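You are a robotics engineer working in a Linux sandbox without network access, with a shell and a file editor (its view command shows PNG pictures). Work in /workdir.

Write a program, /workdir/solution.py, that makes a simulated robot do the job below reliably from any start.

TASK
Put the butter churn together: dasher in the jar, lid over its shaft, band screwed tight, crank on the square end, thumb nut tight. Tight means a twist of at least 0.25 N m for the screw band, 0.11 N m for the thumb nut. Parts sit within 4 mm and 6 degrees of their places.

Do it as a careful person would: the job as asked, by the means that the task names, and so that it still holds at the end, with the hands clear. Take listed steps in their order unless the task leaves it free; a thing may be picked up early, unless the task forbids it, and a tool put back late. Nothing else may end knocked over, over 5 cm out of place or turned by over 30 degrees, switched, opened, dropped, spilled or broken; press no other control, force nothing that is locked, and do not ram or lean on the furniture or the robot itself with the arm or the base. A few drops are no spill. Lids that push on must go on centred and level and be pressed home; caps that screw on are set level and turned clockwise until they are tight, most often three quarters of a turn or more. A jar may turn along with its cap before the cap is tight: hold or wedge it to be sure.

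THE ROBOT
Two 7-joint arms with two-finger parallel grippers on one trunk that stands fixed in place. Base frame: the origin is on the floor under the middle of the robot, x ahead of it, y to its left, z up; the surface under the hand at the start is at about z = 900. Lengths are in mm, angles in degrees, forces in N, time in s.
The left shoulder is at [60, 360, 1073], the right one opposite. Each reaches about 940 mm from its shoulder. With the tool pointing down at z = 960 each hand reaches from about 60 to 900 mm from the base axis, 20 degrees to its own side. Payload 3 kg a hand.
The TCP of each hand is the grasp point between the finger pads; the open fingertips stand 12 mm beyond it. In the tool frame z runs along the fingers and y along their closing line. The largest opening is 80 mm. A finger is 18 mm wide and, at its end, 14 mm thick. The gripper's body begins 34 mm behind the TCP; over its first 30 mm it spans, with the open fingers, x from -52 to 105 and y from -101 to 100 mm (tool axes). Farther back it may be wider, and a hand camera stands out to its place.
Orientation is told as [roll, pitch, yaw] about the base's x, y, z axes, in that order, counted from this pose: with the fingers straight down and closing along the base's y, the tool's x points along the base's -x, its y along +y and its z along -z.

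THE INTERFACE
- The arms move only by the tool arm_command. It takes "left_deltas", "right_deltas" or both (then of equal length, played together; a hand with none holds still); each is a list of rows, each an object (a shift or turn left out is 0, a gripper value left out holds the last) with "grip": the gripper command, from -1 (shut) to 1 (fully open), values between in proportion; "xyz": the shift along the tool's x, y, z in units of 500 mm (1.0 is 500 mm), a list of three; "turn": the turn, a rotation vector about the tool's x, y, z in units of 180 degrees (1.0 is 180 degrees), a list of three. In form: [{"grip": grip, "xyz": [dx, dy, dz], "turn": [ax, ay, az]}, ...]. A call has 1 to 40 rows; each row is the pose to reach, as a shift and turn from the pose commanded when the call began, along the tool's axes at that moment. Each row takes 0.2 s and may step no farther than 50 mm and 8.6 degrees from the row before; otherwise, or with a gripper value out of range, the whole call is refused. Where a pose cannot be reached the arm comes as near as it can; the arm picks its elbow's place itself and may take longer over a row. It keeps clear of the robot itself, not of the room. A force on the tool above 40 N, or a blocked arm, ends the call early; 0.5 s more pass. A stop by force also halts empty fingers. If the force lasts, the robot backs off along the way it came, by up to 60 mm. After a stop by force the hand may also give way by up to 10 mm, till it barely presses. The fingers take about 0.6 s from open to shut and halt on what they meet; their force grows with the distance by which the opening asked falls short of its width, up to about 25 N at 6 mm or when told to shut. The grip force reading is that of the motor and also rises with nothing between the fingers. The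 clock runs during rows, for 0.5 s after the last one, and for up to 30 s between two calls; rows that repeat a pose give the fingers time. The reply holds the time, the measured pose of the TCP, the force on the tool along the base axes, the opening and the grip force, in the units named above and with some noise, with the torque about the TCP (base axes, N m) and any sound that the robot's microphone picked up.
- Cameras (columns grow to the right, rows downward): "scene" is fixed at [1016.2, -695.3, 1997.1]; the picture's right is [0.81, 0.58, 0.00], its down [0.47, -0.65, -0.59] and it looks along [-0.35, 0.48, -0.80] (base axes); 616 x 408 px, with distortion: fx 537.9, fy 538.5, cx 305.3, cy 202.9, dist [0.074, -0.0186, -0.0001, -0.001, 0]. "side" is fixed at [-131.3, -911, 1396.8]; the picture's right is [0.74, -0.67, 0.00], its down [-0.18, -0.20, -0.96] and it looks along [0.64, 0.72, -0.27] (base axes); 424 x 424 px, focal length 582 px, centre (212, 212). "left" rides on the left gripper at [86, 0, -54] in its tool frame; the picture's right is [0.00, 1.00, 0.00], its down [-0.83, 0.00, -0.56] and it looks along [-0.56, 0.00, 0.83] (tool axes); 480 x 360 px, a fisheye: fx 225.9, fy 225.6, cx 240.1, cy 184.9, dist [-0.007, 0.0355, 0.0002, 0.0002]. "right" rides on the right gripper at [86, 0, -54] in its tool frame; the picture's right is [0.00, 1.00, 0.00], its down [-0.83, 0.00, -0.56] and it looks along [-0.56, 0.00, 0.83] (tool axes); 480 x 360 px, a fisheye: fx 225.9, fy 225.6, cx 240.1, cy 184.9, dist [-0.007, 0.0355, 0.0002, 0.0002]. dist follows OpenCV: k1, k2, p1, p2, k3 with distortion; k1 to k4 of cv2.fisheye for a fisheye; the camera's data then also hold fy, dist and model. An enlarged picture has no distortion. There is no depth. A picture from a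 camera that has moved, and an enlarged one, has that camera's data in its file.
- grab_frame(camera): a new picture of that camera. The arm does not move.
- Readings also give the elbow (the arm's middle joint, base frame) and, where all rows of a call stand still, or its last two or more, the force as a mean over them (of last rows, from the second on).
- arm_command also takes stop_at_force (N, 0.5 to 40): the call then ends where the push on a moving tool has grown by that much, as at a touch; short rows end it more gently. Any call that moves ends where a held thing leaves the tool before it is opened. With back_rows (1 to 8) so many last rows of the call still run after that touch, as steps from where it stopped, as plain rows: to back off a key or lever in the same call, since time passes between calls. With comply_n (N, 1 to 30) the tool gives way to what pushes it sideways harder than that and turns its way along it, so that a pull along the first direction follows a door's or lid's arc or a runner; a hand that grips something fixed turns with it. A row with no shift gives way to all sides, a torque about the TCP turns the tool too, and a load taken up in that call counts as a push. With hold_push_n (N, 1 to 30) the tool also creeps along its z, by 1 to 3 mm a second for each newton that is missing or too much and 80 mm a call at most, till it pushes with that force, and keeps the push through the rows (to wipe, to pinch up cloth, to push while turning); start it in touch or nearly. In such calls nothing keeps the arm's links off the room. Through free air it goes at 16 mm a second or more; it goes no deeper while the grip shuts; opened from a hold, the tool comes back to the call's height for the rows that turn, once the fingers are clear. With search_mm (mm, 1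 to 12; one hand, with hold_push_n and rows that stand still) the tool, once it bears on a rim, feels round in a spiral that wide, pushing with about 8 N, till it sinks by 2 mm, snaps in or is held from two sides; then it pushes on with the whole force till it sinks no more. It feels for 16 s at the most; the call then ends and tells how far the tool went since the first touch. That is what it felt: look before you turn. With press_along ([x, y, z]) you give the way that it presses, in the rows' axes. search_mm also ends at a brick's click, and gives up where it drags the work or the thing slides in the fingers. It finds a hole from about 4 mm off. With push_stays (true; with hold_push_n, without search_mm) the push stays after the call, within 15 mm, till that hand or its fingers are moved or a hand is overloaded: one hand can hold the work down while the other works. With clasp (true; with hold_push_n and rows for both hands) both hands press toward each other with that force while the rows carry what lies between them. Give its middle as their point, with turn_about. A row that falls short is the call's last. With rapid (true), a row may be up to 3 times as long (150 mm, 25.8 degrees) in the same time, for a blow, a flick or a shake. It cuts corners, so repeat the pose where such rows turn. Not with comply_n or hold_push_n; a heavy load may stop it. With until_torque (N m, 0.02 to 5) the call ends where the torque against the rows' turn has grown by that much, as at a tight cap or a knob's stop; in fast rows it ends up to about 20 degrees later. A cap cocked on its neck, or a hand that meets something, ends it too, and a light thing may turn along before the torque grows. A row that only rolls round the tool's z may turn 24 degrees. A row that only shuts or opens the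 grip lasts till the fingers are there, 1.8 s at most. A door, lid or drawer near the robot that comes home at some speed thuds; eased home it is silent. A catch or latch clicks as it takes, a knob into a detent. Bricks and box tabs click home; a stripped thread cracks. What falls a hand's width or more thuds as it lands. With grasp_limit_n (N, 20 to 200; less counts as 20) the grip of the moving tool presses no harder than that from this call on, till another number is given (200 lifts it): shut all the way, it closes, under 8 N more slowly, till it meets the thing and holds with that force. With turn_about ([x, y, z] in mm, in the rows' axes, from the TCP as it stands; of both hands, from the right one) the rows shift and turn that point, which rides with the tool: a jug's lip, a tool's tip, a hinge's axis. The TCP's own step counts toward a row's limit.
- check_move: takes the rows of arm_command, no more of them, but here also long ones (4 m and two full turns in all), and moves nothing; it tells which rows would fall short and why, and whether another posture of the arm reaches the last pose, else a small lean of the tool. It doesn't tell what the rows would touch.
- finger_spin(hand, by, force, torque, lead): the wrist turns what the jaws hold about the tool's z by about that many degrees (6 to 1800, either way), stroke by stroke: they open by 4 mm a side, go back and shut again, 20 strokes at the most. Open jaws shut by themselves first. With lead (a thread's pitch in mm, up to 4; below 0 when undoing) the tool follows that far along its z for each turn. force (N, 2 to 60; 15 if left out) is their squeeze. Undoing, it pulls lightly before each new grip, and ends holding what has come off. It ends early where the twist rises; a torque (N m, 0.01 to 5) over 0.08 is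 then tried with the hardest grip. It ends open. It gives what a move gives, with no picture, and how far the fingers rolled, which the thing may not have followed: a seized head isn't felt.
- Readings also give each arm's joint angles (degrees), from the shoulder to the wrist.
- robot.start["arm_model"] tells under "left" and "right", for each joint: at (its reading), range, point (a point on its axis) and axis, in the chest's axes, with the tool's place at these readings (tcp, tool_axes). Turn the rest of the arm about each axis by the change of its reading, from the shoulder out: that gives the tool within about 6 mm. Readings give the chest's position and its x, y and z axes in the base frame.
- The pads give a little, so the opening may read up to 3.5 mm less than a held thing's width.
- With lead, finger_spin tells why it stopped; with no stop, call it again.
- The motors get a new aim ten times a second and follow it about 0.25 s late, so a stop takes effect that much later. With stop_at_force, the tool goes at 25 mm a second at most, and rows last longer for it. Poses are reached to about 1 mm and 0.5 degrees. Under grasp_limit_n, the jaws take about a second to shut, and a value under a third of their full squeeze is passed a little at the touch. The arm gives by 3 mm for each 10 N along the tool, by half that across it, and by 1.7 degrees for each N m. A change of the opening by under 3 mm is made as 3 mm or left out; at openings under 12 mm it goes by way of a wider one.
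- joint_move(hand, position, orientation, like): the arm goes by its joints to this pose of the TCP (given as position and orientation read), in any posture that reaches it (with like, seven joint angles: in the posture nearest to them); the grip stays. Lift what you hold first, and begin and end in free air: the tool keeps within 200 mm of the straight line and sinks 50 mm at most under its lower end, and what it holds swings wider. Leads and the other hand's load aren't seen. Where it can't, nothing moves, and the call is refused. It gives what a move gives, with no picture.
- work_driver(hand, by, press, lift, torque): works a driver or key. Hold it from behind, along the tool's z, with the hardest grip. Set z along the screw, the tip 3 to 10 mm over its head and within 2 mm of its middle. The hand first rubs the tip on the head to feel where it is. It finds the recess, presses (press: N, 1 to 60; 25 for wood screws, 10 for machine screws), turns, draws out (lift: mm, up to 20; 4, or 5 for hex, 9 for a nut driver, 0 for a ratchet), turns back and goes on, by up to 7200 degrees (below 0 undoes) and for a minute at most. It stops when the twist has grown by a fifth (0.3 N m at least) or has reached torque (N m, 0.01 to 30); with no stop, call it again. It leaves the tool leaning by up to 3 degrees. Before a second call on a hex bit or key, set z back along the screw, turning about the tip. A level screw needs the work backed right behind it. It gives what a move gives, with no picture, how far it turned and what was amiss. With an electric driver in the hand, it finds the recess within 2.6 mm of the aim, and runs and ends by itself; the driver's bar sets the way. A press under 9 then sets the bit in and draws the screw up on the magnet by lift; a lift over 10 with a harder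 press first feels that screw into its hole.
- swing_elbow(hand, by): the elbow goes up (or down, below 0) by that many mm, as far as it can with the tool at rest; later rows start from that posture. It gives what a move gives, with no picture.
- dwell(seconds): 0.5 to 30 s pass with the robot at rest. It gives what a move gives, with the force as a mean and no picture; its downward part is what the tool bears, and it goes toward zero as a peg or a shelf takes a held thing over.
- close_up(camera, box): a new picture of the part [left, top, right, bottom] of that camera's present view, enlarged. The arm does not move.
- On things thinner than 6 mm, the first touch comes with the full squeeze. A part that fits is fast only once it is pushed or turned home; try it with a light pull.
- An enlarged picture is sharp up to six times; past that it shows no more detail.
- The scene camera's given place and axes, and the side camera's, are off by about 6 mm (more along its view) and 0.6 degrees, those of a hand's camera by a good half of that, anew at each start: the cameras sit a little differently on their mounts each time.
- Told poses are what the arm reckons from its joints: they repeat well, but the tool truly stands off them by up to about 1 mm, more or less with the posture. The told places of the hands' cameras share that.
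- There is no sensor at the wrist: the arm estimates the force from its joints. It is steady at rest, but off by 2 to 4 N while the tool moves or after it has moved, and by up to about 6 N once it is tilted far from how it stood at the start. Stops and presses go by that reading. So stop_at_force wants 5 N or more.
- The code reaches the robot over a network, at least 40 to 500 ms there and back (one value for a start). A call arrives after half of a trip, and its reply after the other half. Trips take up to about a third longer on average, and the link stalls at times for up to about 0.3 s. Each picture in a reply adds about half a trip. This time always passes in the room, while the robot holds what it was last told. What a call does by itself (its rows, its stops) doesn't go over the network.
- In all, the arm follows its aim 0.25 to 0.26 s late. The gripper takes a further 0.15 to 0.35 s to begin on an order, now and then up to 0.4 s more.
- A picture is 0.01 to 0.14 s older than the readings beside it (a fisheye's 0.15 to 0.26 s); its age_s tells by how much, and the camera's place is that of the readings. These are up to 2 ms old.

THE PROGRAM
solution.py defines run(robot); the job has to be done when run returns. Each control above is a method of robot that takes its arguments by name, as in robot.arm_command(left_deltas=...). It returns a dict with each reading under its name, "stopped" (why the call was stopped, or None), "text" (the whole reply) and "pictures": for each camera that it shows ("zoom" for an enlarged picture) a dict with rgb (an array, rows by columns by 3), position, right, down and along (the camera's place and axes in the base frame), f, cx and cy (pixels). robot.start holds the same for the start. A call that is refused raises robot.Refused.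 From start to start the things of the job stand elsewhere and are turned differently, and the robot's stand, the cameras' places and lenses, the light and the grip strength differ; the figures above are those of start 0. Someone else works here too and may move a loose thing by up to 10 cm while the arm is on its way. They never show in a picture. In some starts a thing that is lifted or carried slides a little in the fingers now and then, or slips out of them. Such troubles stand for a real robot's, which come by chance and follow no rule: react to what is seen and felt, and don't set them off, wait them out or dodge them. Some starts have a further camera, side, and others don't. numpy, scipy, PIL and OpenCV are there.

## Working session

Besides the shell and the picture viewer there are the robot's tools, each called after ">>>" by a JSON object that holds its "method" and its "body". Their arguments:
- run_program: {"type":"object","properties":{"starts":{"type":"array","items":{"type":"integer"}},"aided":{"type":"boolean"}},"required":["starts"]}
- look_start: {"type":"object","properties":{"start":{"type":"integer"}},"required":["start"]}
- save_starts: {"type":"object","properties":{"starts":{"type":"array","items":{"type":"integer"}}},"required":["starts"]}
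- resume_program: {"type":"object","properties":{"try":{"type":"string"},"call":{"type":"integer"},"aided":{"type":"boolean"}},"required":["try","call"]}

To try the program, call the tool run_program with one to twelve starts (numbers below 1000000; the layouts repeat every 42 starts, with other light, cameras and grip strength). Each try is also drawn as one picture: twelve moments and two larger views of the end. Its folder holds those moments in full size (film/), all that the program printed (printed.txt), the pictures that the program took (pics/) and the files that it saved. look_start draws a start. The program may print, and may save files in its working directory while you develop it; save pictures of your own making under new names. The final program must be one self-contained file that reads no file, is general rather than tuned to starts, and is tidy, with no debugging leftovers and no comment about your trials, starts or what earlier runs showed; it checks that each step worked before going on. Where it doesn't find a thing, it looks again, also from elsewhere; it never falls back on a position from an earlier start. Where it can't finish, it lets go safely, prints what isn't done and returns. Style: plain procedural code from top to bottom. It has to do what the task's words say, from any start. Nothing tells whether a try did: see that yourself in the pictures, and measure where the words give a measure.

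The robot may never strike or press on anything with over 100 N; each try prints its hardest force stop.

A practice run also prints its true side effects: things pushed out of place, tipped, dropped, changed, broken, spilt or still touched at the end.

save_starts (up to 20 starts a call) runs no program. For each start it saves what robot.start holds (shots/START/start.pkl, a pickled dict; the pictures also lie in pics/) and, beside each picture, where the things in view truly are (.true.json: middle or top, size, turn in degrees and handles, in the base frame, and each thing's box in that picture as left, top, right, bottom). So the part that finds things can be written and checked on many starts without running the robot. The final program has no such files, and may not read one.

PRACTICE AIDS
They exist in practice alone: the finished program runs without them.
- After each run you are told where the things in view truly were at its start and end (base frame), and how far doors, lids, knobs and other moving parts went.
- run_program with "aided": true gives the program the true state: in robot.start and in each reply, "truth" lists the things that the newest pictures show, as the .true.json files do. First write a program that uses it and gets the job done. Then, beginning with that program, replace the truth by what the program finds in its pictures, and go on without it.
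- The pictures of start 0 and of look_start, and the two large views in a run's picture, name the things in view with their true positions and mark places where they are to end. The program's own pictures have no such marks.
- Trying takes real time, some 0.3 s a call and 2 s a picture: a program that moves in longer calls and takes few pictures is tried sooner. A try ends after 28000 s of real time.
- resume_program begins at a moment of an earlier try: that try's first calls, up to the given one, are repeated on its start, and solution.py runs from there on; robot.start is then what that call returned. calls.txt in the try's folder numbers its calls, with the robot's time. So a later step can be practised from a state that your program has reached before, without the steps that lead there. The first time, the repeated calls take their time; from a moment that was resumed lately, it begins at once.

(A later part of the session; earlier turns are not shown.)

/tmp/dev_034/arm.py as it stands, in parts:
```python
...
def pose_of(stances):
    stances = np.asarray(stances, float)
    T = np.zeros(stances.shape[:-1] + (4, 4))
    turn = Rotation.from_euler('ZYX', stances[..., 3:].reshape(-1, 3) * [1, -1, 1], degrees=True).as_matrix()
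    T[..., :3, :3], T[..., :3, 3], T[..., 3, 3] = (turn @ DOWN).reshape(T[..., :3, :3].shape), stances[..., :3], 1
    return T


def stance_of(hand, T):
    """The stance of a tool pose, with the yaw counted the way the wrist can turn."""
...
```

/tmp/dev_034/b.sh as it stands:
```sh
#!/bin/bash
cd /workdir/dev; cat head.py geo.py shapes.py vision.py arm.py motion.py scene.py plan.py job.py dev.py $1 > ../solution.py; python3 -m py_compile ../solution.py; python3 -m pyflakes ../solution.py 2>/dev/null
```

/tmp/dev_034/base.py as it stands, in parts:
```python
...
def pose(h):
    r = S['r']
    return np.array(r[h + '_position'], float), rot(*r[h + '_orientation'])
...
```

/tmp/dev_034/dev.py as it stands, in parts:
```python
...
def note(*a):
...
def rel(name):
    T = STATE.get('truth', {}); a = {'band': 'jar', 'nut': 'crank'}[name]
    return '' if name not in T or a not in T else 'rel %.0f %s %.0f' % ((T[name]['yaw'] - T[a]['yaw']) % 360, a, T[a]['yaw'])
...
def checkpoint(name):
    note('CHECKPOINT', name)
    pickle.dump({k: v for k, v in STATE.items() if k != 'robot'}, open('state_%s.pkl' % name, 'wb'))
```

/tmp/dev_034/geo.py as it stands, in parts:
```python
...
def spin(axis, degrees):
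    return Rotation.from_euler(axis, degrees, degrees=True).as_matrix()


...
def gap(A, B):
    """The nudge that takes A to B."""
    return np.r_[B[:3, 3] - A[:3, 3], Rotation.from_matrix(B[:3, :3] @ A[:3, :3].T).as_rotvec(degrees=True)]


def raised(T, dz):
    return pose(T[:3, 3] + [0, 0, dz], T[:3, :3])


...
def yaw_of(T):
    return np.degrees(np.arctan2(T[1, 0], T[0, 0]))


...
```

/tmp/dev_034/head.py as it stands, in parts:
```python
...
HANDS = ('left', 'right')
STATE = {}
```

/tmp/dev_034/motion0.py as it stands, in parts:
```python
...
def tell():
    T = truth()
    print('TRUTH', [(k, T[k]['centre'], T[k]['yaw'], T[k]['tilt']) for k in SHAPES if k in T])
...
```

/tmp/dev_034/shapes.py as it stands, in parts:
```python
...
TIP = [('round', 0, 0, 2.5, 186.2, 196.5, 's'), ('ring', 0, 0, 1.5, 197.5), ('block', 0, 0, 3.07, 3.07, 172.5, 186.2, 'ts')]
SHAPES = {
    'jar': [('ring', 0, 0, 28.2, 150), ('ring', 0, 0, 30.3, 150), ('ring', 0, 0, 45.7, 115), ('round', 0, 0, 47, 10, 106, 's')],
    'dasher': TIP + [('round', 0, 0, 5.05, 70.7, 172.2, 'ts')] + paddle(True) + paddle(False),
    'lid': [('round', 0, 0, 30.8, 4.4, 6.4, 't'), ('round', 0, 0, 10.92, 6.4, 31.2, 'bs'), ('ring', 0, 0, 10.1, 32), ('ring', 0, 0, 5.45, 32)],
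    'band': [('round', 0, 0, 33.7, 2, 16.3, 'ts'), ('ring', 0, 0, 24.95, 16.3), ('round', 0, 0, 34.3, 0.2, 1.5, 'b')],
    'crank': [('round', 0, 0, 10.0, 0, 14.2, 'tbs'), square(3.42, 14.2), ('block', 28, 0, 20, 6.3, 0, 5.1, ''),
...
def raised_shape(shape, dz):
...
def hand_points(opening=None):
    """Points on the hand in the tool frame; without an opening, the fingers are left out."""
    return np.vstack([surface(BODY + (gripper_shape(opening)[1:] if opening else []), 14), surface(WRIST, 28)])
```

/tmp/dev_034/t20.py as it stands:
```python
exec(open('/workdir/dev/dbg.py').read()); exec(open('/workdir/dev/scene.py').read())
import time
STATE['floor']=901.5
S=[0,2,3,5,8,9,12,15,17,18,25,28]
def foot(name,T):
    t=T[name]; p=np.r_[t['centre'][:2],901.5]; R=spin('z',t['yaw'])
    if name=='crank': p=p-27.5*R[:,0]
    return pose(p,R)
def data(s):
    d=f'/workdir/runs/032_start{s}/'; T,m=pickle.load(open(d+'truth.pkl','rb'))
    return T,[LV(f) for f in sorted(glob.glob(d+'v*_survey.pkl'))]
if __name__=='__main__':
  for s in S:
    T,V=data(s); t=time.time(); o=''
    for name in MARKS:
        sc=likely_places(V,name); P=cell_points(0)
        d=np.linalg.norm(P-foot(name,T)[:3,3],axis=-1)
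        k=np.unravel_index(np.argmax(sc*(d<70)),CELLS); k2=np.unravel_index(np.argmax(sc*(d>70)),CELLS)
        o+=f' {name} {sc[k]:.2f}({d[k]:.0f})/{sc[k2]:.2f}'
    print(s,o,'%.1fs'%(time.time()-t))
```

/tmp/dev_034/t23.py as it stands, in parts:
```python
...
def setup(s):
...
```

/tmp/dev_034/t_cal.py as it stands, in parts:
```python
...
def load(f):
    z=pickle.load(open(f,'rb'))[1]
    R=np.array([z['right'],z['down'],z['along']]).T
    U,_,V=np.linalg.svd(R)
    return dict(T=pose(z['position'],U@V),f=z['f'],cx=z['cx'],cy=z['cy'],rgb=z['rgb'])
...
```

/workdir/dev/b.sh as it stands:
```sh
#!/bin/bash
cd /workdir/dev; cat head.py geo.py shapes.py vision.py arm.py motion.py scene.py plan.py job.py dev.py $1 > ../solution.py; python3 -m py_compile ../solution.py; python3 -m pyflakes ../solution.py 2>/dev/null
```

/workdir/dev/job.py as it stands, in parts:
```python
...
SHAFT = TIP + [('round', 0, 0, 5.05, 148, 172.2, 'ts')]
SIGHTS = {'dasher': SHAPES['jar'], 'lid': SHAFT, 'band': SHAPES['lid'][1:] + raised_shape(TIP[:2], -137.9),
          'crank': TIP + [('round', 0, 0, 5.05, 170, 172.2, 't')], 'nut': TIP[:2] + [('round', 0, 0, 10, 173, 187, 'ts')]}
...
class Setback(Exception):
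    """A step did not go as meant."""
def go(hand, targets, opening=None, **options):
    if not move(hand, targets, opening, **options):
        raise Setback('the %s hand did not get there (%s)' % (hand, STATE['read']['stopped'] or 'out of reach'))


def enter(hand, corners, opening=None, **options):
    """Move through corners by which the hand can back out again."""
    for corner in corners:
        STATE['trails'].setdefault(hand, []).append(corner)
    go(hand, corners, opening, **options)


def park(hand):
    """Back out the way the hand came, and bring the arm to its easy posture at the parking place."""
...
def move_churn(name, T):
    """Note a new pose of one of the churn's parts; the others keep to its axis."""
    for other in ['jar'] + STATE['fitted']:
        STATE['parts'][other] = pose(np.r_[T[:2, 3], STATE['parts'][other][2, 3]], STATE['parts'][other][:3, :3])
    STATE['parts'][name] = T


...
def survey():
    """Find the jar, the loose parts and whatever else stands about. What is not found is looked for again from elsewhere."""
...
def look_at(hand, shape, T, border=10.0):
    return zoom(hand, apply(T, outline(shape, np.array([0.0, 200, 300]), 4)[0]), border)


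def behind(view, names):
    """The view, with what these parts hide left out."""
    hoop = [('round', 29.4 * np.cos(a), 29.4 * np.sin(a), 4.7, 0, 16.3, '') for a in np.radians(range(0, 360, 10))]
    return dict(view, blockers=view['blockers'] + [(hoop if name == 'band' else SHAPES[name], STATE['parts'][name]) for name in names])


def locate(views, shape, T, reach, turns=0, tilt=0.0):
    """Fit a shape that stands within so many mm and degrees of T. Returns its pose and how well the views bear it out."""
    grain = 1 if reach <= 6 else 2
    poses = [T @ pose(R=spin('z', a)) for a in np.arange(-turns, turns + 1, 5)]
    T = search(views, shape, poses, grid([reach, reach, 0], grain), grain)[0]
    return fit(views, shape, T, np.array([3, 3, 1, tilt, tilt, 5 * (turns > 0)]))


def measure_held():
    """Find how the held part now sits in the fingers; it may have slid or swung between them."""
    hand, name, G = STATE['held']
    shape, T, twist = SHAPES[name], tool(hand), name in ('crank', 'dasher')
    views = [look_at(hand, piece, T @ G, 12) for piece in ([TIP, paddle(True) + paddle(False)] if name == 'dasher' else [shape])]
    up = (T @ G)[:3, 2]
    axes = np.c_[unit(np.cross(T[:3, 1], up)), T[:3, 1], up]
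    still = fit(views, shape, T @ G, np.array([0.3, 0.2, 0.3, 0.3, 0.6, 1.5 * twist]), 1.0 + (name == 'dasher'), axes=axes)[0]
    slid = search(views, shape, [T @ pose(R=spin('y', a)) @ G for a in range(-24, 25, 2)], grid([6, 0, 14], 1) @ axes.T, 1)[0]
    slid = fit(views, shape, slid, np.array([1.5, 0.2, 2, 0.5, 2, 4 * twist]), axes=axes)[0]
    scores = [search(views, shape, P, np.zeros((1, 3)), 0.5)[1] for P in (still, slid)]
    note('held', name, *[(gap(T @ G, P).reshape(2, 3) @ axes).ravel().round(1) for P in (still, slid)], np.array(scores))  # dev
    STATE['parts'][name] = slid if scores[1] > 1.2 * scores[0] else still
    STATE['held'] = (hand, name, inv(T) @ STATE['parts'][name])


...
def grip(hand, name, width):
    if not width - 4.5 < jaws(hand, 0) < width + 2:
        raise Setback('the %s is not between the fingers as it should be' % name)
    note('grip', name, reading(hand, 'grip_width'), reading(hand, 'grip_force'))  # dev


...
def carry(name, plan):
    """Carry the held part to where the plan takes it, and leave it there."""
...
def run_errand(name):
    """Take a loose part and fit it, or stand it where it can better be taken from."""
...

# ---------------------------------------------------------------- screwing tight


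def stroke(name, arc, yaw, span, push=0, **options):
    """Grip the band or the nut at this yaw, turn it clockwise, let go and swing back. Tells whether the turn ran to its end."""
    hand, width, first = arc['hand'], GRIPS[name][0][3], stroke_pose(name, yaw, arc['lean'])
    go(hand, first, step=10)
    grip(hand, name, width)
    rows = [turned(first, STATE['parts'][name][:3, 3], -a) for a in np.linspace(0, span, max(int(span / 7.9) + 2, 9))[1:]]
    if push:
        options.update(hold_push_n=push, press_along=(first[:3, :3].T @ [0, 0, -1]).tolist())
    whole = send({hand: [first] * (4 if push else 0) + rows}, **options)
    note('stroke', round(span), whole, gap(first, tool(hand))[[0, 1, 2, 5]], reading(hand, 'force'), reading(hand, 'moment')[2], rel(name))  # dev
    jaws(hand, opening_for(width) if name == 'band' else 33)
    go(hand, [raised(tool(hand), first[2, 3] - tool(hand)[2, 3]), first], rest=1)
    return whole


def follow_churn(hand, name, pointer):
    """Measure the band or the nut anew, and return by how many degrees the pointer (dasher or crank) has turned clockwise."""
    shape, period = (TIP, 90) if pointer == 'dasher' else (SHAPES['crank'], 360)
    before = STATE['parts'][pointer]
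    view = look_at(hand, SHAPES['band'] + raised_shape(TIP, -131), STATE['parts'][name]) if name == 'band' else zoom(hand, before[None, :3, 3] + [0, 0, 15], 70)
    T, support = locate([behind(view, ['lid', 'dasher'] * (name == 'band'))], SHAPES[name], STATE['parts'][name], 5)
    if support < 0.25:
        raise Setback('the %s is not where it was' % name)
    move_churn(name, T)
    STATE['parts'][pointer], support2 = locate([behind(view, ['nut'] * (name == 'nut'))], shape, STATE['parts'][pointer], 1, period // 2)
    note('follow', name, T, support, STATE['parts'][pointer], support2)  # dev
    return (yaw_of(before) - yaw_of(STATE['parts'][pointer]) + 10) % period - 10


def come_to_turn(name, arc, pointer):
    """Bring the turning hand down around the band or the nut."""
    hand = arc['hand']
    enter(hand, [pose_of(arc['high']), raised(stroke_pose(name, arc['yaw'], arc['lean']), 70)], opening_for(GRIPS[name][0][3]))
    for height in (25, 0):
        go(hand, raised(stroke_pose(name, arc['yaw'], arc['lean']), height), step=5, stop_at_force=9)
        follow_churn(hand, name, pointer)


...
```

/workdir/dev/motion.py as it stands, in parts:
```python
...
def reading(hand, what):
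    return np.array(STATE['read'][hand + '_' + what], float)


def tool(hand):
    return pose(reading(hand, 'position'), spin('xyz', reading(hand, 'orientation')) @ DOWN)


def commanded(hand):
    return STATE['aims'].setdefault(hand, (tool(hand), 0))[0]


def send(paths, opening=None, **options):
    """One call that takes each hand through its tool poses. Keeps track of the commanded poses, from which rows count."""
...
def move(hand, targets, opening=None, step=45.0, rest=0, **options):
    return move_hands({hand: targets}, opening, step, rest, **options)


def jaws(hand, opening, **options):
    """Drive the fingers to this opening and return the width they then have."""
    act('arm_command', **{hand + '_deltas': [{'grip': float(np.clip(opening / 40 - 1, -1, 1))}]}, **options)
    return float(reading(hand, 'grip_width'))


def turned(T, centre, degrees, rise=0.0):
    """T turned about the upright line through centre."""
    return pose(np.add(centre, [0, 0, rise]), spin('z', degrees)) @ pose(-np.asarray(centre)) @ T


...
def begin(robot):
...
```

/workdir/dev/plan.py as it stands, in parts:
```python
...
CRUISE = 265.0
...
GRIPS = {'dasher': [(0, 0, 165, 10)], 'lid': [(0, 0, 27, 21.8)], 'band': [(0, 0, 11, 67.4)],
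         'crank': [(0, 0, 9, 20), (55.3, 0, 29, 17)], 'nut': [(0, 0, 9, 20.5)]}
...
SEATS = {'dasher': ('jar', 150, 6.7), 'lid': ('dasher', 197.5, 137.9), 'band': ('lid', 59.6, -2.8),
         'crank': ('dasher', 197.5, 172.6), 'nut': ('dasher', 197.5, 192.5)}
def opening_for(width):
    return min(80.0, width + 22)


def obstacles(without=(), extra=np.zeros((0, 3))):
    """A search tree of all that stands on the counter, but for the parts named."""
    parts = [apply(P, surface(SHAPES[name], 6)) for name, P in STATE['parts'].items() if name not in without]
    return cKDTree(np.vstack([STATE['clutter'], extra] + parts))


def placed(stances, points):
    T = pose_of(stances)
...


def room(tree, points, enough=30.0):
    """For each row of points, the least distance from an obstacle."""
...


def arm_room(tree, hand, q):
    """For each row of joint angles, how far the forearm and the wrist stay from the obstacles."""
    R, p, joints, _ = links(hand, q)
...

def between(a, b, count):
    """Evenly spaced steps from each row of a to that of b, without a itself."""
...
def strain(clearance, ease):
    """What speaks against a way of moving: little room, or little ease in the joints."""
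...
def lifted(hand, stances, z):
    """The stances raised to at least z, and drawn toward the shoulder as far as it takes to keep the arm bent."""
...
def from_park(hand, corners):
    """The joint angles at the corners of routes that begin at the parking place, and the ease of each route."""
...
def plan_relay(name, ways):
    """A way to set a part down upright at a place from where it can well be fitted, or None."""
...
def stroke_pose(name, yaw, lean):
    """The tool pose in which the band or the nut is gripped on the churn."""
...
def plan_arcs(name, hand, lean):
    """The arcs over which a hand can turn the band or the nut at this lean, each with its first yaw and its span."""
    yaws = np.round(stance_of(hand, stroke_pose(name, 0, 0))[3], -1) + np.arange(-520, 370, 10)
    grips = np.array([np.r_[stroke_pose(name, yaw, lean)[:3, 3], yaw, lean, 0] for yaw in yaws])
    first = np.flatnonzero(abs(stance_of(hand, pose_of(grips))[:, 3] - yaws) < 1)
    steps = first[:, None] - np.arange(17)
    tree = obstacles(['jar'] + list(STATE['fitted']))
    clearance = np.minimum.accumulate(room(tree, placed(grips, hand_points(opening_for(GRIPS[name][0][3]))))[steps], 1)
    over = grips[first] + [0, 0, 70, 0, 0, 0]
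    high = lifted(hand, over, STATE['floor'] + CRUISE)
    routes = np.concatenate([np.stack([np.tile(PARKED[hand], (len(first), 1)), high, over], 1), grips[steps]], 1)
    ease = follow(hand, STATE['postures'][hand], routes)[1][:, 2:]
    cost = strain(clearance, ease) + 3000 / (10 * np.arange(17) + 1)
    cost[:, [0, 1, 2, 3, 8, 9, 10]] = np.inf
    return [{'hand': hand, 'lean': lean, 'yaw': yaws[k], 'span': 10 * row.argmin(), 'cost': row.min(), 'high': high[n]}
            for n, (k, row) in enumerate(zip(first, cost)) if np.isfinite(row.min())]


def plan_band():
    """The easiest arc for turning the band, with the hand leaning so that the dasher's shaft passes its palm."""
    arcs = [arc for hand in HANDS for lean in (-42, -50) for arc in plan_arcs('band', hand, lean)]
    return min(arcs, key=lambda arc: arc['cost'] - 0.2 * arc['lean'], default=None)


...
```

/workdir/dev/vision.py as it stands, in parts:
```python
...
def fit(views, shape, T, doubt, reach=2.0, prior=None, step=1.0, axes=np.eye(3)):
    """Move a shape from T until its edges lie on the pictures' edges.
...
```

View /workdir/v/a.png

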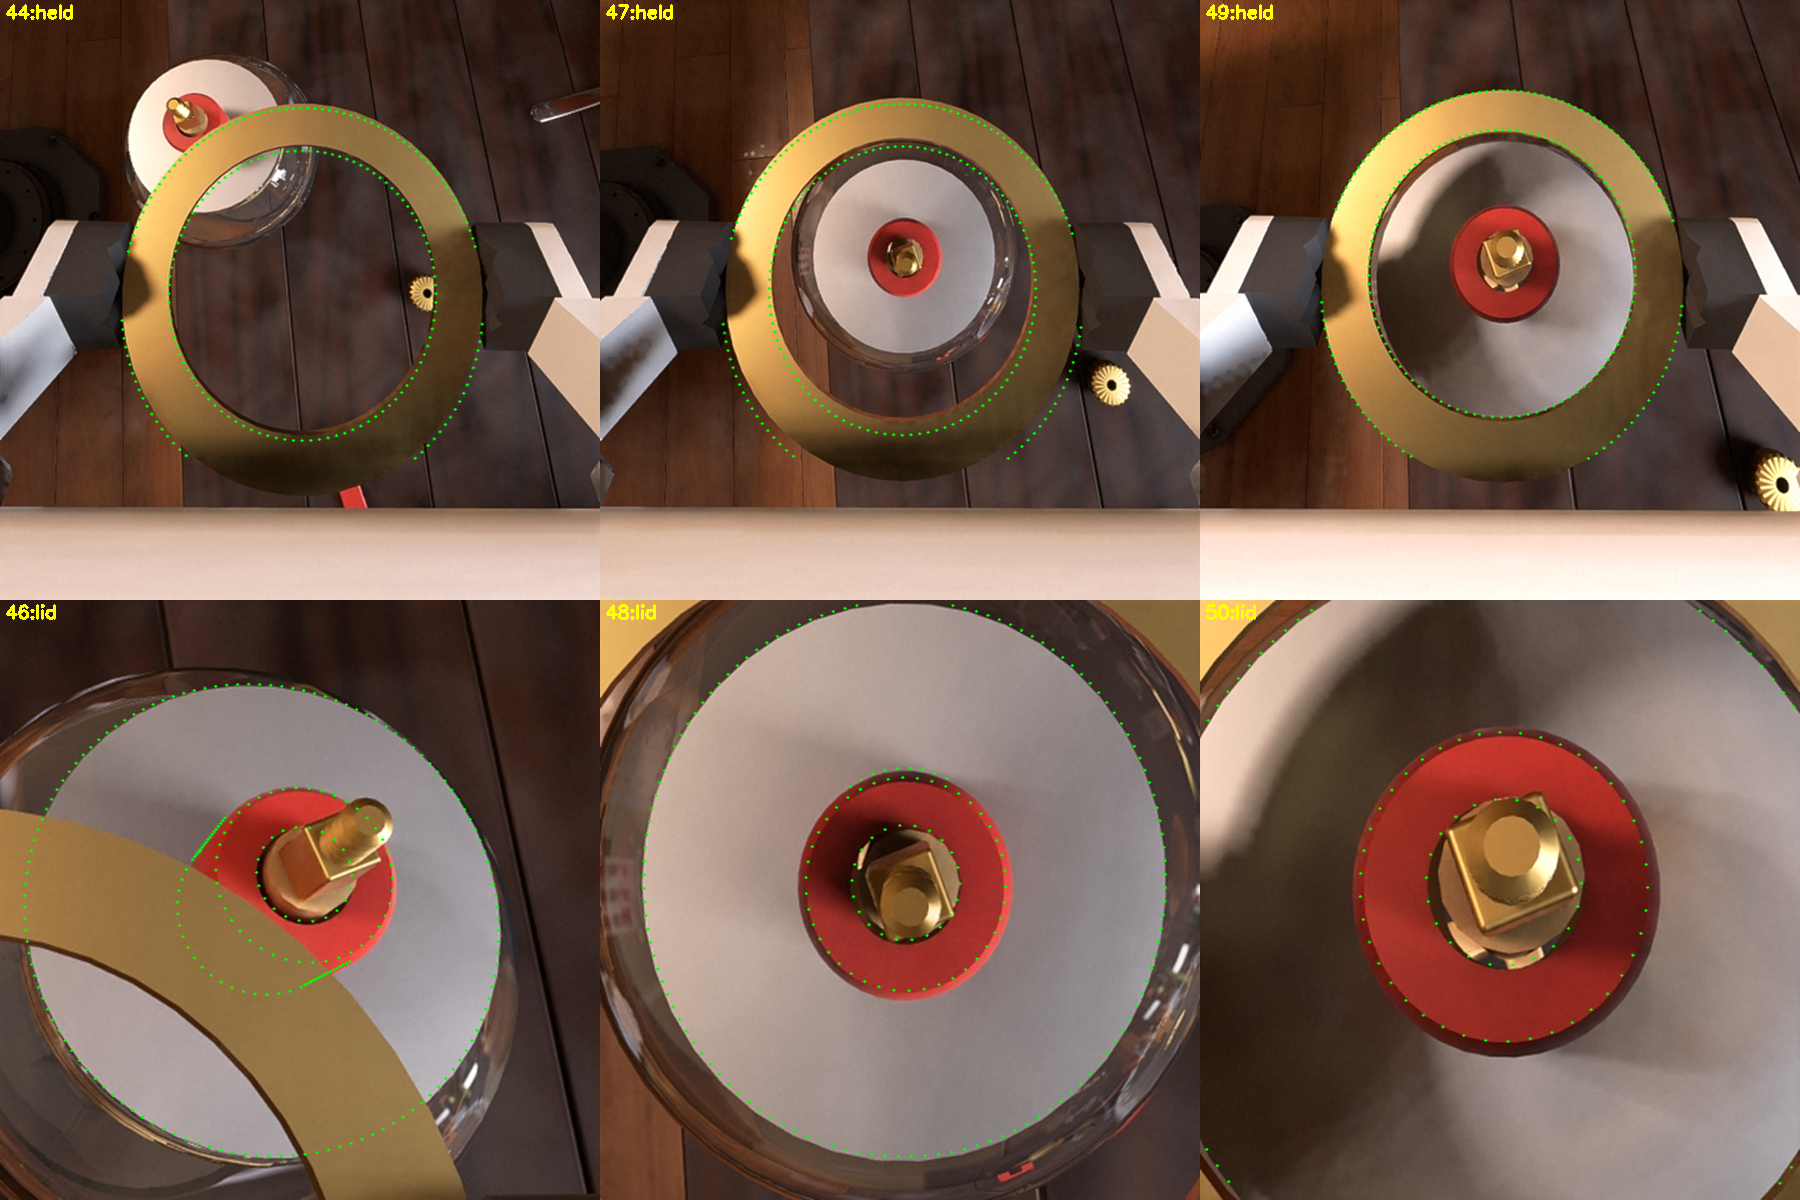

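```bash
cd /workdir/dev; python3 - <<'E'
s=open('plan.py').read()
a=s.index('def plan_band():')
s=s[:a]+'''def hold_pose(name, azimuth, lean):
    """The tool pose in which the second hand, coming from this azimuth, steadies the work.

    For the nut it grips the crank's knob. For the band the side of one finger lies on the dasher's tip.
    """
    yaw = azimuth + 180 * (lean > 0)
    if name == 'nut':
        return pose_of(np.r_[STATE['parts']['crank'][:3, 3] + spin('z', azimuth) @ [55.3, 0, 29], yaw, lean, 0]) @ pose([0, 0, -3])
    return pose_of(np.r_[STATE['parts']['dasher'][:3, 3] + [0, 0, 197.5], yaw, lean, 0]) @ pose([-9 * np.sign(lean), -7, -5])


def plan_holds(name, hand):
    """The ways in which a hand can steady the work from its own side."""
    leans = (75, 62) if name == 'nut' else (82, -82)
    choices = [(azimuth * (1 if hand == 'left' else -1), lean) for azimuth in range(30, 180, 10) for lean in leans]
    hold, start = (stance_of(hand, np.array([hold_pose(name, *choice) @ pose([0, 0, -back]) for choice in choices])) for back in (0, 85))
    high = lifted(hand, start, STATE['floor'] + CRUISE + 60)
    q, ease = from_park(hand, [high, start, hold])
    tree = obstacles(['jar'] + STATE['fitted'])
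    path = np.concatenate([between(high, start, 4), between(start, hold, 3)], 1)
    cost = strain(np.minimum(room(tree, placed(path, hand_points(40))), arm_room(tree, hand, q[:, -1])), ease)
    return [{'hand': hand, 'azimuth': azimuth, 'lean': lean, 'high': high[k], 'cost': cost[k] + 0.05 * abs(abs(azimuth) - 110) + 3 * leans.index(lean)}
            for k, (azimuth, lean) in enumerate(choices) if np.isfinite(cost[k])]


def plan_turning(name):
    """The easiest pair of an arc for turning the band or the nut and a hold for the other hand, or None.

    At the band the turning hand leans, so that the dasher's shaft passes its palm. While the other hand is there too,
    the two have to stand side by side: the strokes then begin at a yaw of the hold's azimuth plus its lead.
    """
    leans, lead = ((-42, -50), 195) if name == 'band' else ((0, 10, 18, 26), 15)
    pairs = []
    for hand, helper in (HANDS, HANDS[::-1]):
        holds = [dict(hold, lead=lead + off, cost=hold['cost'] + abs(off)) for hold in plan_holds(name, helper) for off in (0, -5, 5)]
        for arc in [arc for lean in leans for arc in plan_arcs(name, hand, lean)]:
            pairs += [(arc, hold) for hold in holds if (arc['yaw'] - hold['azimuth'] - hold['lead']) % 360 <= arc['span'] - 30]
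    return min(pairs, key=lambda pair: pair[0]['cost'] + 0.25 * abs(pair[0]['lean']) + pair[1]['cost'], default=None)
'''
open('plan.py','w').write(s)
E
cat t27.py; sed -n 1,30p t23.py
```

```text
import sys; sys.argv=['x']
exec(open('/workdir/dev/t23.py').read())
f=lambda d:{k:(round(float(v),1) if k not in('hand',) else v) for k,v in d.items() if k!='high'}
for s in S:
    setup(s); STATE['fitted']=[]; t=time.time()
    for n in SEATS:
        g,e,z=SEATS[n]; STATE['parts'][n]=raised(STATE['parts'][g],z); STATE['fitted'].append(n)
        if n=='band': print(s,STATE['parts']['jar'][:2,3],f(plan_band()))
    p=plan_nut(); print('    ',*map(f,p or []),'%.0fs'%(time.time()-t))
__name__='x'; exec(open('/workdir/dev/t20.py').read()); exec(open('/workdir/dev/arm.py').read()); exec(open('/workdir/dev/plan.py').read())
def setup(s):
    st=pickle.load(open(f'/workdir/shots/{s}/start.pkl','rb'))
    STATE.update(arms=st['arm_model'],chest=pose(st['chest position'],np.array(st['chest axes']).T),margin=10)
    STATE['cameras']={h:pose([86,0,-54]) for h in HANDS}
    STATE['postures']={h:follow(h,np.array(EASY_POSTURE),np.array([[PARKED[h]]*6]))[0][0,-1] for h in HANDS}
    T,V=data(s); f=f'/tmp/map{s}.pkl'
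    if not os.path.exists(f): map_counter(V); pickle.dump((STATE['taken'],STATE['counter']),open(f,'wb'))
    STATE['taken'],STATE['counter']=pickle.load(open(f,'rb'))
    STATE['parts']={n:foot(n,T) for n in SHAPES}
    STATE['clutter']=clutter_around(STATE['parts'])
def show(name,p,t): print(f"  {'RELAY ' if p.get('relay') else ''}{name:6s} {p['hand']:5s} {'knob' if p['grip'][0] else ''} cost {p['cost']:.1f} pick {p['hold'][:5].round()} via {(p['start']-p['hold'])[:3].round()} to {p['seat'][[0,1,3]].round()}",np.round(p['dbg']),'%.0fs'%(time.time()-t))
if len(sys.argv)>1 and sys.argv[1]=='go':
  for s in [int(a) for a in sys.argv[2:]] or S:
    setup(s); J=STATE['parts']['jar']; print('start',s,J[:2,3],[int(np.linalg.norm(J[:2,3]-shoulder(h)[:2])) for h in HANDS],len(STATE['clutter']))
    for name in SEATS:
        for k in range(3):
            t=time.time(); p=plan_errand(name)
            if not p: print('  ',name,'NONE',STATE['parts'][name][:2,3]); g,e,z=SEATS[name]; STATE['parts'][name]=raised(STATE['parts'][g],z); break
            show(name,p,t); STATE['parts'][name]=p['goal']
            if not p.get('relay'): break
```

```bash
cd /workdir/dev; cat > t27.py <<'E'
import sys; sys.argv=['x']
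exec(open('/workdir/dev/t23.py').read())
f=lambda d:' '.join(f"{k}={round(float(v)) if k!='hand' else v}" for k,v in d.items() if k!='high')
for s in S:
    setup(s); STATE['fitted']=[]; t=time.time()
    for n in SEATS:
        g,e,z=SEATS[n]; STATE['parts'][n]=raised(STATE['parts'][g],z); STATE['fitted'].append(n)
        if n in('band','nut'): print(s,n,STATE['parts']['jar'][:2,3],*map(f,plan_turning(n) or []),sep=' | ')
print(STATE['arms']['left']['range'])
E
time python3 t27.py; nproc
```

```text
0 | band | [662. -11.] | hand=right lean=-50 yaw=-50 span=70 cost=44 | hand=left azimuth=110 lean=82 cost=0 lead=195
0 | nut | [662. -11.] | hand=right lean=0 yaw=130 span=160 cost=19 | hand=left azimuth=110 lean=75 cost=0 lead=15
2 | band | [755.  25.] | hand=right lean=-50 yaw=-80 span=40 cost=82 | hand=left azimuth=80 lean=82 cost=2 lead=195
2 | nut | [755.  25.] | hand=left lean=26 yaw=30 span=130 cost=25 | hand=right azimuth=-90 lean=75 cost=6 lead=20
3 | band | [508. 197.] | hand=left lean=-42 yaw=90 span=160 cost=19 | hand=right azimuth=-110 lean=82 cost=0 lead=195
3 | nut | [508. 197.] | hand=left lean=0 yaw=-40 span=160 cost=19 | hand=right azimuth=-110 lean=75 cost=0 lead=15
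5 | band | [762. -71.] | hand=right lean=-50 yaw=-70 span=60 cost=56 | hand=left azimuth=90 lean=82 cost=1 lead=195
5 | nut | [762. -71.] | hand=right lean=26 yaw=90 span=150 cost=22 | hand=left azimuth=80 lean=75 cost=7 lead=10
8 | band | [649.   1.] | hand=right lean=-50 yaw=-50 span=70 cost=43 | hand=left azimuth=110 lean=82 cost=0 lead=195
8 | nut | [649.   1.] | hand=left lean=0 yaw=-70 span=160 cost=19 | hand=right azimuth=-110 lean=75 cost=0 lead=15
9 | band | [555.  68.] | hand=left lean=-42 yaw=90 span=160 cost=19 | hand=right azimuth=-110 lean=82 cost=0 lead=195
9 | nut | [555.  68.] | hand=left lean=0 yaw=-50 span=160 cost=19 | hand=right azimuth=-110 lean=75 cost=0 lead=15
12 | band | [761.  63.] | hand=left lean=-50 yaw=110 span=40 cost=77 | hand=right azimuth=-90 lean=82 cost=5 lead=195
12 | nut | [761.  63.] | hand=left lean=26 yaw=40 span=140 cost=23 | hand=right azimuth=-80 lean=62 cost=7 lead=15
15 | band | [ 636. -123.] | hand=right lean=-50 yaw=-40 span=120 cost=27 | hand=left azimuth=110 lean=82 cost=0 lead=195
15 | nut | [ 636. -123.] | hand=right lean=0 yaw=130 span=160 cost=19 | hand=left azimuth=110 lean=75 cost=0 lead=15
17 | band | [586. 279.] | hand=left lean=-42 yaw=90 span=160 cost=19 | hand=right azimuth=-110 lean=82 cost=0 lead=195
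17 | nut | [586. 279.] | hand=left lean=0 yaw=-30 span=160 cost=19 | hand=right azimuth=-110 lean=75 cost=0 lead=15
18 | band | [752.  45.] | hand=left lean=-50 yaw=110 span=40 cost=77 | hand=right azimuth=-90 lean=82 cost=1 lead=195
18 | nut | [752.  45.] | hand=left lean=26 yaw=30 span=130 cost=24 | hand=right azimuth=-80 lean=62 cost=6 lead=15
25 | band | [710.  81.] | hand=left lean=-50 yaw=110 span=60 cost=52 | hand=right azimuth=-110 lean=82 cost=0 lead=195
25 | nut | [710.  81.] | hand=left lean=0 yaw=-60 span=160 cost=20 | hand=right azimuth=-110 lean=75 cost=0 lead=15
28 | band | [663. -98.] | hand=right lean=-50 yaw=-40 span=110 cost=34 | hand=left azimuth=110 lean=82 cost=0 lead=195
28 | nut | [663. -98.] | hand=right lean=0 yaw=130 span=160 cost=19 | hand=left azimuth=110 lean=75 cost=0 lead=15
[[-164.0, 164.0], [-99.0, 99.0], [-164.0, 164.0], [6.0, 174.0], [-164.0, 164.0], [-33.0, 179.0], [-209.0, 119.0]]
2
real	0m14.930s
user	0m14.806s
sys	0m0.152s
```

```bash
cd /workdir/dev; python3 - <<'E'
def sub(f,a,b):
    s=open(f).read(); assert s.count(a)==1,(f,a,s.count(a)); open(f,'w').write(s.replace(a,b))
sub('plan.py',"    cost[:, [0, 1, 2, 3, 8, 9, 10]] = np.inf\n","    cost[:, :4] = np.inf\n")
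sub('plan.py',"    steps = first[:, None] - np.arange(17)\n","    steps = first[:, None] - np.arange(5 if name == 'band' else 17)\n")
sub('plan.py',"3000 / (10 * np.arange(17) + 1)","3000 / (10 * np.arange(steps.shape[1]) + 1)")
sub('job.py',"'band': SHAPES['lid'][1:] + raised_shape(TIP[:2], -137.9),","'band': SHAPES['lid'],")
sub('job.py',"scores[1] > 1.2 * scores[0]","scores[1] > 1.03 * scores[0]")
sub('job.py','''    return fit(views, shape, T, np.array([3, 3, 1, tilt, tilt, 5 * (turns > 0)]))
''','''    T, support = fit(views, shape, T, np.array([3, 3, 1, tilt, tilt, 5 * (turns > 0)]))
    return T, min(support, 1.4 * fit(views[-1:], shape, T, np.zeros(6))[1])
''')
s=open('job.py').read()
a=s.index('# ---------------------------------------------------------------- screwing tight')
s=s[:a]+'''# ---------------------------------------------------------------- screwing tight


def pressing(hand, force):
    return {'hold_push_n': force, 'press_along': (-tool(hand)[2, :3]).tolist()} if force else {}


def stroke(name, arc, yaw, span, push=0, **options):
    """Grip the band or the nut at this yaw, turn it clockwise, let go and swing back. Tells whether the turn ran to its end."""
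    hand, width, first = arc['hand'], GRIPS[name][0][3], stroke_pose(name, yaw, arc['lean'])
    if abs(gap(first, tool(hand))).max() > 1:
        go(hand, first, step=10)
    grip(hand, name, width)
    rows = [turned(first, STATE['parts'][name][:3, 3], -a) for a in np.linspace(0, span, max(int(span / 7.9) + 2, 9))[1:]]
    whole = send({hand: [first] * (3 if push else 0) + rows}, **pressing(hand, push), **options)
    note('stroke', round(span), whole, gap(first, tool(hand))[[0, 1, 2, 5]], reading(hand, 'force'), reading(hand, 'moment')[2], rel(name), reading(HANDS[hand == 'left'], 'force'))  # dev
    jaws(hand, min(80, width + 13))
    go(hand, [raised(tool(hand), first[2, 3] - tool(hand)[2, 3]), first], rest=1)
    return whole


def follow_churn(hand, name):
    """Measure the band or the nut anew. At the nut, return by how many degrees the crank has turned clockwise."""
    view = look_at(hand, SHAPES[name], STATE['parts'][name], 10 if name == 'band' else 60)
    T, support = locate([behind(view, ['lid', 'dasher'] * (name == 'band'))], SHAPES[name], STATE['parts'][name], 5)
    note('follow', name, T, support)  # dev
    if support < 0.4:
        raise Setback('the %s is not where it was' % name)
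    move_churn(name, T)
    if name == 'nut':
        before = yaw_of(STATE['parts']['crank'])
        STATE['parts']['crank'], support = locate([behind(view, ['nut'])], SHAPES['crank'], STATE['parts']['crank'], 1, 180)
        note('   crank', STATE['parts']['crank'], support)  # dev
        return (before - yaw_of(STATE['parts']['crank']) + 10) % 360 - 10


def come_to_turn(name):
    """Bring one hand down around the band or the nut. Returns its arc and the hold for the other hand."""
    pair = plan_turning(name)
    if not pair:
        raise Setback('there is no room to turn the %s' % name)
    arc = pair[0]
    note('PLAN turn', name, arc['hand'], arc['lean'], arc['yaw'], arc['span'], pair[1]['azimuth'], pair[1]['lean'], pair[1]['lead'])  # dev
    enter(arc['hand'], [pose_of(arc['high']), raised(stroke_pose(name, arc['yaw'], arc['lean']), 70)], opening_for(GRIPS[name][0][3]))
    for height in (25, 0):
        go(arc['hand'], raised(stroke_pose(name, arc['yaw'], arc['lean']), height), step=5, stop_at_force=9)
        follow_churn(arc['hand'], name)
    return pair


def tighten_band():
    """Screw the band down while the other hand wedges the jar against the counter, by pressing on the dasher in it."""
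    arc, hold = come_to_turn('band')
    hand, helper, yaw = arc['hand'], hold['hand'], hold['azimuth'] + hold['lead']
    go(hand, stroke_pose('band', yaw, arc['lean']))
    over = raised(hold_pose('band', hold['azimuth'], hold['lean']), 5)
    enter(helper, [pose_of(hold['high']), over @ pose([0, 0, -85]), over], 0)
    stops = 0
    for count in range(26):
        send({helper: [commanded(helper)] * (3 if count else 10)}, push_stays=True, **pressing(helper, 28))
        note('press', gap(over, tool(helper))[:3], reading(helper, 'force'))  # dev
        stops = 0 if stroke('band', arc, yaw, 30, 6, until_torque=0.5) else stops + 1
        if stops == 4:
            break
    park(helper)
    follow_churn(hand, 'band')
    park(hand)


def tighten_nut():
    """Run the nut down until the crank turns along, bring the knob round to the other hand, and tighten while that holds it."""
    arc, hold = come_to_turn('nut')
    hand, helper = arc['hand'], hold['hand']
    span, down = arc['span'], False
    for _ in range(3600 // span):
        stroke('nut', arc, arc['yaw'], span, 9)
        down |= follow_churn(hand, 'nut') > 20
        to_go = (yaw_of(STATE['parts']['crank']) - hold['azimuth'] + 10) % 360 - 10
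        if down and to_go < 10:
            break
        span = min(arc['span'], to_go) if down else span
    else:
        raise Setback('the nut does not run down')
    yaw = hold['azimuth'] + to_go + hold['lead']
    go(hand, stroke_pose('nut', yaw, arc['lean']))
    knob = hold_pose('nut', hold['azimuth'] + to_go, hold['lean'])
    enter(helper, [pose_of(hold['high']), knob @ pose([0, 0, -85])], 40)
    go(helper, knob, step=5, stop_at_force=9)
    stops = 0
    for count in range(16):
        go(helper, knob, 21)
        stops = 0 if stroke('nut', arc, yaw, 30, until_torque=0.3 if count < 10 else 0.22) else stops + 1
        if stops == 3:
            break
    jaws(helper, 40)
    park(helper)
    park(hand)
    if stops < 3:
        raise Setback('the nut does not get tight')


# ---------------------------------------------------------------- the job


def recover():
    """After a setback: stand down what is held, withdraw both hands and look the counter over again."""
    if STATE['held'] and reading(STATE['held'][0], 'grip_width') > 4:
        hand, name, G = STATE['held']
        move(hand, STATE['trails'].pop(hand, [])[::-1], step=20)
        STATE['parts'][name], here = tool(hand) @ G, stance_of(hand, tool(hand))
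        plan = plan_relay(name, [{'hand': hand, 'grip': GRIPS[name][0], 'cost': 0, 'start': here, 'hold': here, 'q': reading(hand, 'joint angles')}])
        if plan:
            carry(name, plan)
    STATE['held'] = None
    for hand in HANDS:
        jaws(hand, min(80, reading(hand, 'grip_width') + 20))
        park(hand)
    tell()  # dev
    survey()


def assemble():
    for name in SEATS:
        for attempt in range(4):
            try:
                while name not in STATE['fitted']:
                    run_errand(name)
                    checkpoint(name)  # dev
                if name in ('band', 'nut') and name not in STATE.setdefault('tight', []):
                    (tighten_band if name == 'band' else tighten_nut)()
                    STATE['tight'].append(name)
                    checkpoint(name + '_tight')  # dev
                    if STATE.get('stop'): return  # dev
                break
            except Setback as why:
                note('SETBACK', why)  # dev
                if name in STATE['fitted'] or 'not found' in str(why): return tell()  # dev
                recover()
        else:
            return
    tell()  # dev


def run(robot):
    begin(robot)
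    survey()
    checkpoint('survey')  # dev
    assemble()
'''
open('job.py','w').write(s)
E
cat > mkres.sh <<'E'
#!/bin/bash
# usage: mkres.sh run checkpoint [python statement]
cat > /workdir/dev/res.py <<F

def run(robot):
    STATE.update(pickle.load(open('/workdir/runs/$1/state_$2.pkl', 'rb')), robot=robot)
    $3
    assemble()
F
/workdir/dev/b.sh res.py; grep "CHECKPOINT $2\$" /workdir/runs/$1/log.txt
E
chmod +x mkres.sh; ./mkres.sh 035_start0 lid "STATE['stop']=1"; ls ../runs/035_start0/pics | wc -l
```

```text
148 c79 v40 CHECKPOINT lid
134
```

>>> {"method": "resume_program", "body": {"try": "035_start0", "call": 79, "aided": true}}

```text
start 0: the program ran to its end; ended at 514 s after 189 calls; force stops 0; side effects: none; picture: runs/036_start0/film.png
truly, at the start (base frame, mm): churn jar middle [662.0, -11.0, 975.0], turned -11.0 degrees; wooden dasher middle [790.0, -9.0, 999.0], turned 105.0 degrees; churn lid middle [673.0, 147.0, 916.0], turned -155.0 degrees; crank middle [711.0, -212.0, 921.0], turned -76.0 degrees; screw band middle [714.0, -316.0, 908.0], turned 101.0 degrees; thumb nut middle [770.0, -102.0, 907.0], turned -138.0 degrees; mesh strainer middle [920.0, -341.0, 1018.0], turned -38.0 degrees; mixing bowl middle [961.0, -374.0, 974.0], turned -90.0 degrees; salt shaker middle [916.0, -494.0, 935.0], turned -90.0 degrees
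truly, at the end (base frame, mm): churn jar middle [666.0, -13.0, 975.0], turned -73.0 degrees; wooden dasher middle [667.0, -13.0, 1006.0], turned 47.0 degrees; churn lid middle [666.0, -13.0, 1061.0], turned 150.0 degrees; crank middle [711.0, -212.0, 921.0], turned -76.0 degrees; screw band middle [666.0, -13.0, 1046.0], turned -32.0 degrees; thumb nut middle [770.0, -102.0, 907.0], turned -138.0 degrees
truly, parts that move: top drawer slides from 0 (shut) to 465 (open) mm: 0 at the start, 0 to 0 on the way, 0 at the end; second drawer slides from 0 (shut) to 465 (open) mm: 0 at the start, 0 to 0 on the way, 0 at the end; left pantry cupboard door turns from 0 (shut) to 108 (open) degrees: 0 at the start, 0 to 0 on the way, 0 at the end
```

```bash
cd /workdir/runs; grep -v "grip band" 036_start0/log.txt | cut -c1-170 | tail -n +5
```

```text
174 c90 v44 held band [-0.4 -0.   0.7 -0.1 -0.4 -0. ] [ 0.5 -0.   0.4  0.1 -9.   0. ] [0.79 0.82]
177 c93 v46 see lid (662.4 -11.1 1045.6 y8.5 t0.0) 0.89
180 c95 v47 held band [-0.6 -0.2 -0.   0.1  0.1  0. ] [-0.9 -0.1  0.2  0.2 -0.1  0. ] [0.87 0.86]
180 c96 v48 see lid (662.3 -10.9 1045.5 y8.5 t0.0) 0.89
183 c98 v49 held band [-0.3  0.1  0.1  0.   0.1  0. ] [-0.6  0.1  0.1  0.2  3.7 -0. ] [0.91 0.91]
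183 c99 v50 see lid (662.3 -10.9 1045.5 y8.5 t0.0) 0.90
187 c100 v50 lower 1.50 [-1.  -1.4  1.6] 67.80
192 c105 v52 seated band (662.1 -11.2 1041.9 y28.5 t0.5) 0.91 over -0.8
199 c107 v52 CHECKPOINT band
199 c107 v52 PLAN turn band right -42 -50.00 40 110 82 195
205 c110 v53 follow band (662.8 -11.4 1042.3 y28.5 t0.0) 0.97
207 c112 v54 follow band (662.6 -11.5 1042.6 y28.5 t0.0) 0.95
216 c115 v54 press [-0.57 -0.03 -6.65] [-0.5  1.2 28.2]
221 c117 v54 stroke 30 True [ -1.16  -0.1   -0.44 -29.9 ] [2.  1.7 6. ] 0.18 rel 112 jar -11 [-2.1  2.  27.1]
226 c120 v54 press [-0.67 -0.03 -6.65] [-2.5  2.5 27.4]
232 c123 v54 stroke 30 True [ -1.06  -0.2    0.36 -29.93] [-0.8 -1.   6.5] 0.00 rel 82 jar -11 [-1.5  1.5 27.4]
238 c126 v54 press [-0.67 -0.03 -6.75] [-1.7  2.  27.8]
244 c129 v54 stroke 30 True [ -0.76  -0.7   -0.34 -29.93] [-2.1 -2.9  6.6] 0.02 rel 52 jar -11 [-0.1  1.2 27.4]
250 c132 v54 press [-0.57 -0.03 -6.75] [-1.6  1.6 27.8]
256 c135 v54 stroke 30 True [ -0.96  -0.    -0.64 -29.6 ] [1.2 2.3 6.2] 0.13 rel 23 jar -11 [-1.1  2.2 28.7]
261 c138 v54 press [-0.57 -0.13 -6.75] [-1.   1.2 28. ]
267 c141 v54 stroke 30 True [ -1.06   0.4   -1.34 -29.9 ] [1.3 1.8 3. ] 0.02 rel 353 jar -11 [-0.9  2.  27.7]
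273 c144 v54 press [-0.47 -0.13 -6.75] [-1.   1.2 28.3]
278 c147 v54 stroke 30 True [ -0.86   0.4   -0.74 -29.77] [0.6 1.8 5.9] 0.16 rel 323 jar -11 [-0.8  1.3 28.2]
284 c150 v54 press [-0.37 -0.23 -6.75] [-1.7  3.  28. ]
291 c153 v54 stroke 30 True [ -0.86   0.5   -0.34 -29.93] [1.9 1.8 4.8] 0.10 rel 294 jar -11 [-1.1  2.4 27.5]
297 c156 v54 press [-0.37 -0.33 -6.75] [-1.2  2.7 29. ]
303 c159 v54 stroke 30 True [ -0.56   0.6   -0.94 -29.7 ] [-1.5  2.5  6.4] -0.03 rel 263 jar -11 [ 0.1  1.6 28.4]
308 c162 v54 press [-0.27 -0.43 -6.75] [-1.3  2.7 27.9]
314 c165 v54 stroke 30 True [ -0.66  -0.2   -0.54 -30.23] [ 1.8 -0.1  4.3] -0.05 rel 233 jar -11 [-1.   2.1 26.8]
319 c168 v54 press [-0.17 -0.43 -6.75] [-1.5  1.6 28. ]
325 c171 v54 stroke 30 True [ -0.46   0.6   -0.24 -29.97] [-1.2  3.   7. ] 0.03 rel 203 jar -12 [-0.7  1.4 28.6]
331 c174 v54 press [-0.17 -0.53 -6.75] [-0.4  1.7 28.7]
337 c177 v54 stroke 30 True [ -0.46  -0.    -0.24 -29.74] [-0.6  1.9  7.2] 0.01 rel 173 jar -12 [-0.2  1.7 28.9]
342 c180 v54 press [-0.07 -0.73 -6.65] [-0.5  2.  28.9]
349 c183 v54 stroke 30 True [ -0.56   0.4   -1.54 -29.97] [-0.6  1.   4.6] -0.19 rel 143 jar -12 [ 0.5  1.8 28. ]
354 c186 v54 press [-0.07 -0.73 -6.65] [-0.2  1.6 27.4]
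360 c189 v54 stroke 30 True [ -0.46  -0.1   -0.44 -29.73] [2.5 0.4 6.3] 0.09 rel 113 jar -12 [ 0.   0.5 27.6]
365 c192 v54 press [-0.07 -0.73 -6.65] [ 1.6 -0.3 28.4]
371 c195 v54 stroke 30 True [ -0.46   0.4    0.16 -29.8 ] [3.3 2.7 6.2] 0.06 rel 83 jar -12 [ 3.8 -0.3 28.1]
376 c198 v54 press [-0.17 -0.73 -6.65] [ 3.3 -0.3 26.8]
382 c201 v54 stroke 30 True [ -0.46  -0.3   -0.64 -30.14] [ 0.7 -0.2  7. ] -0.08 rel 53 jar -12 [ 4.  -0.7 26.1]
387 c204 v54 press [-0.17 -0.73 -6.65] [-0.5  1.  28.3]
393 c207 v54 stroke 30 True [ -1.16   4.1   -3.54 -28.87] [4.2 6.7 4.8] 0.63 rel 43 jar -16 [ 0.8 -0.8 27.9]
399 c210 v54 press [-0.17 -1.73 -6.75] [ 0.3 -0.3 28. ]
406 c213 v54 stroke 30 True [ -2.06   3.6    0.56 -27.57] [-2.5  3.9  3.6] 1.10 rel 42 jar -33 [-3.4 -0.4 29.3]
411 c216 v54 press [-1.57 -2.53 -6.65] [-2.6 -3.6 28. ]
416 c219 v54 stroke 30 False [ -0.56   1.3   -1.24 -11.63] [ 0.9 -0.1  0.3] -0.07 rel 42 jar -39 [-1.7 -0.2 28.7]
421 c222 v54 press [-0.47 -1.63 -6.35] [ 1.  -1.8 27.5]
427 c224 v54 stroke 30 True [ -0.96  -1.3   -3.44 -29.1 ] [ 0.  -4.   4.7] 0.46 rel 42 jar -45 [-2.2  2.2 28.1]
432 c227 v54 press [-0.97 -0.23 -6.45] [-4.   2.5 27.6]
438 c230 v54 stroke 30 False [ -0.16   0.6   -4.04 -17.9 ] [-2.2 -3.1  1.9] -0.19 rel 42 jar -45 [-4.2  0.1 29.8]
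443 c233 v54 press [-0.87 -0.33 -6.35] [-2.7 -1.  27.4]
449 c235 v54 stroke 30 True [ -0.06  -3.    -5.44 -29.67] [-2.4 -7.3  4.4] 0.13 rel 42 jar -46 [-0.5  2.9 28. ]
454 c238 v54 press [-0.77 -0.23 -6.45] [-1.5  1.6 26.9]
460 c241 v54 stroke 30 False [ 0.24  0.7  -2.84 -9.73] [-1.3  1.6  0. ] -0.41 rel 41 jar -46 [-2.2  0.8 27.8]
464 c244 v54 press [-0.77 -0.73 -6.45] [-1.2 -0.1 27.7]
469 c246 v54 stroke 30 True [ -0.26  -2.6   -4.14 -29.33] [-0.6 -5.7  5.7] 0.48 rel 41 jar -48 [-2.5  0.7 28.6]
474 c249 v54 press [-0.87 -0.33 -6.45] [-1.   0.6 28. ]
479 c252 v54 stroke 30 False [ 1.34 -0.    0.66 -0.43] [-0.9 -1.9 -0.9] -0.39 rel 41 jar -49 [-4.7  3.1 28.1]
483 c255 v54 press [-0.87 -0.53 -6.55] [-1.   2.5 28. ]
488 c257 v54 stroke 30 True [ -0.26  -3.1   -2.14 -28.9 ] [-1.3 -2.7  7.2] 0.55 rel 41 jar -57 [-2.4  4.2 29.8]
494 c260 v54 press [-1.07  0.07 -6.55] [-1.5  2.2 27.9]
500 c263 v54 stroke 30 True [ -0.26  -0.9   -2.24 -29.37] [ 1.7 -1.6  5.5] 0.45 rel 41 jar -72 [ 0.   2.6 28.1]
509 c267 v55 follow band (664.2 -13.6 1041.3 y28.5 t0.0) 0.47
513 c268 v55 CHECKPOINT band_tight
```

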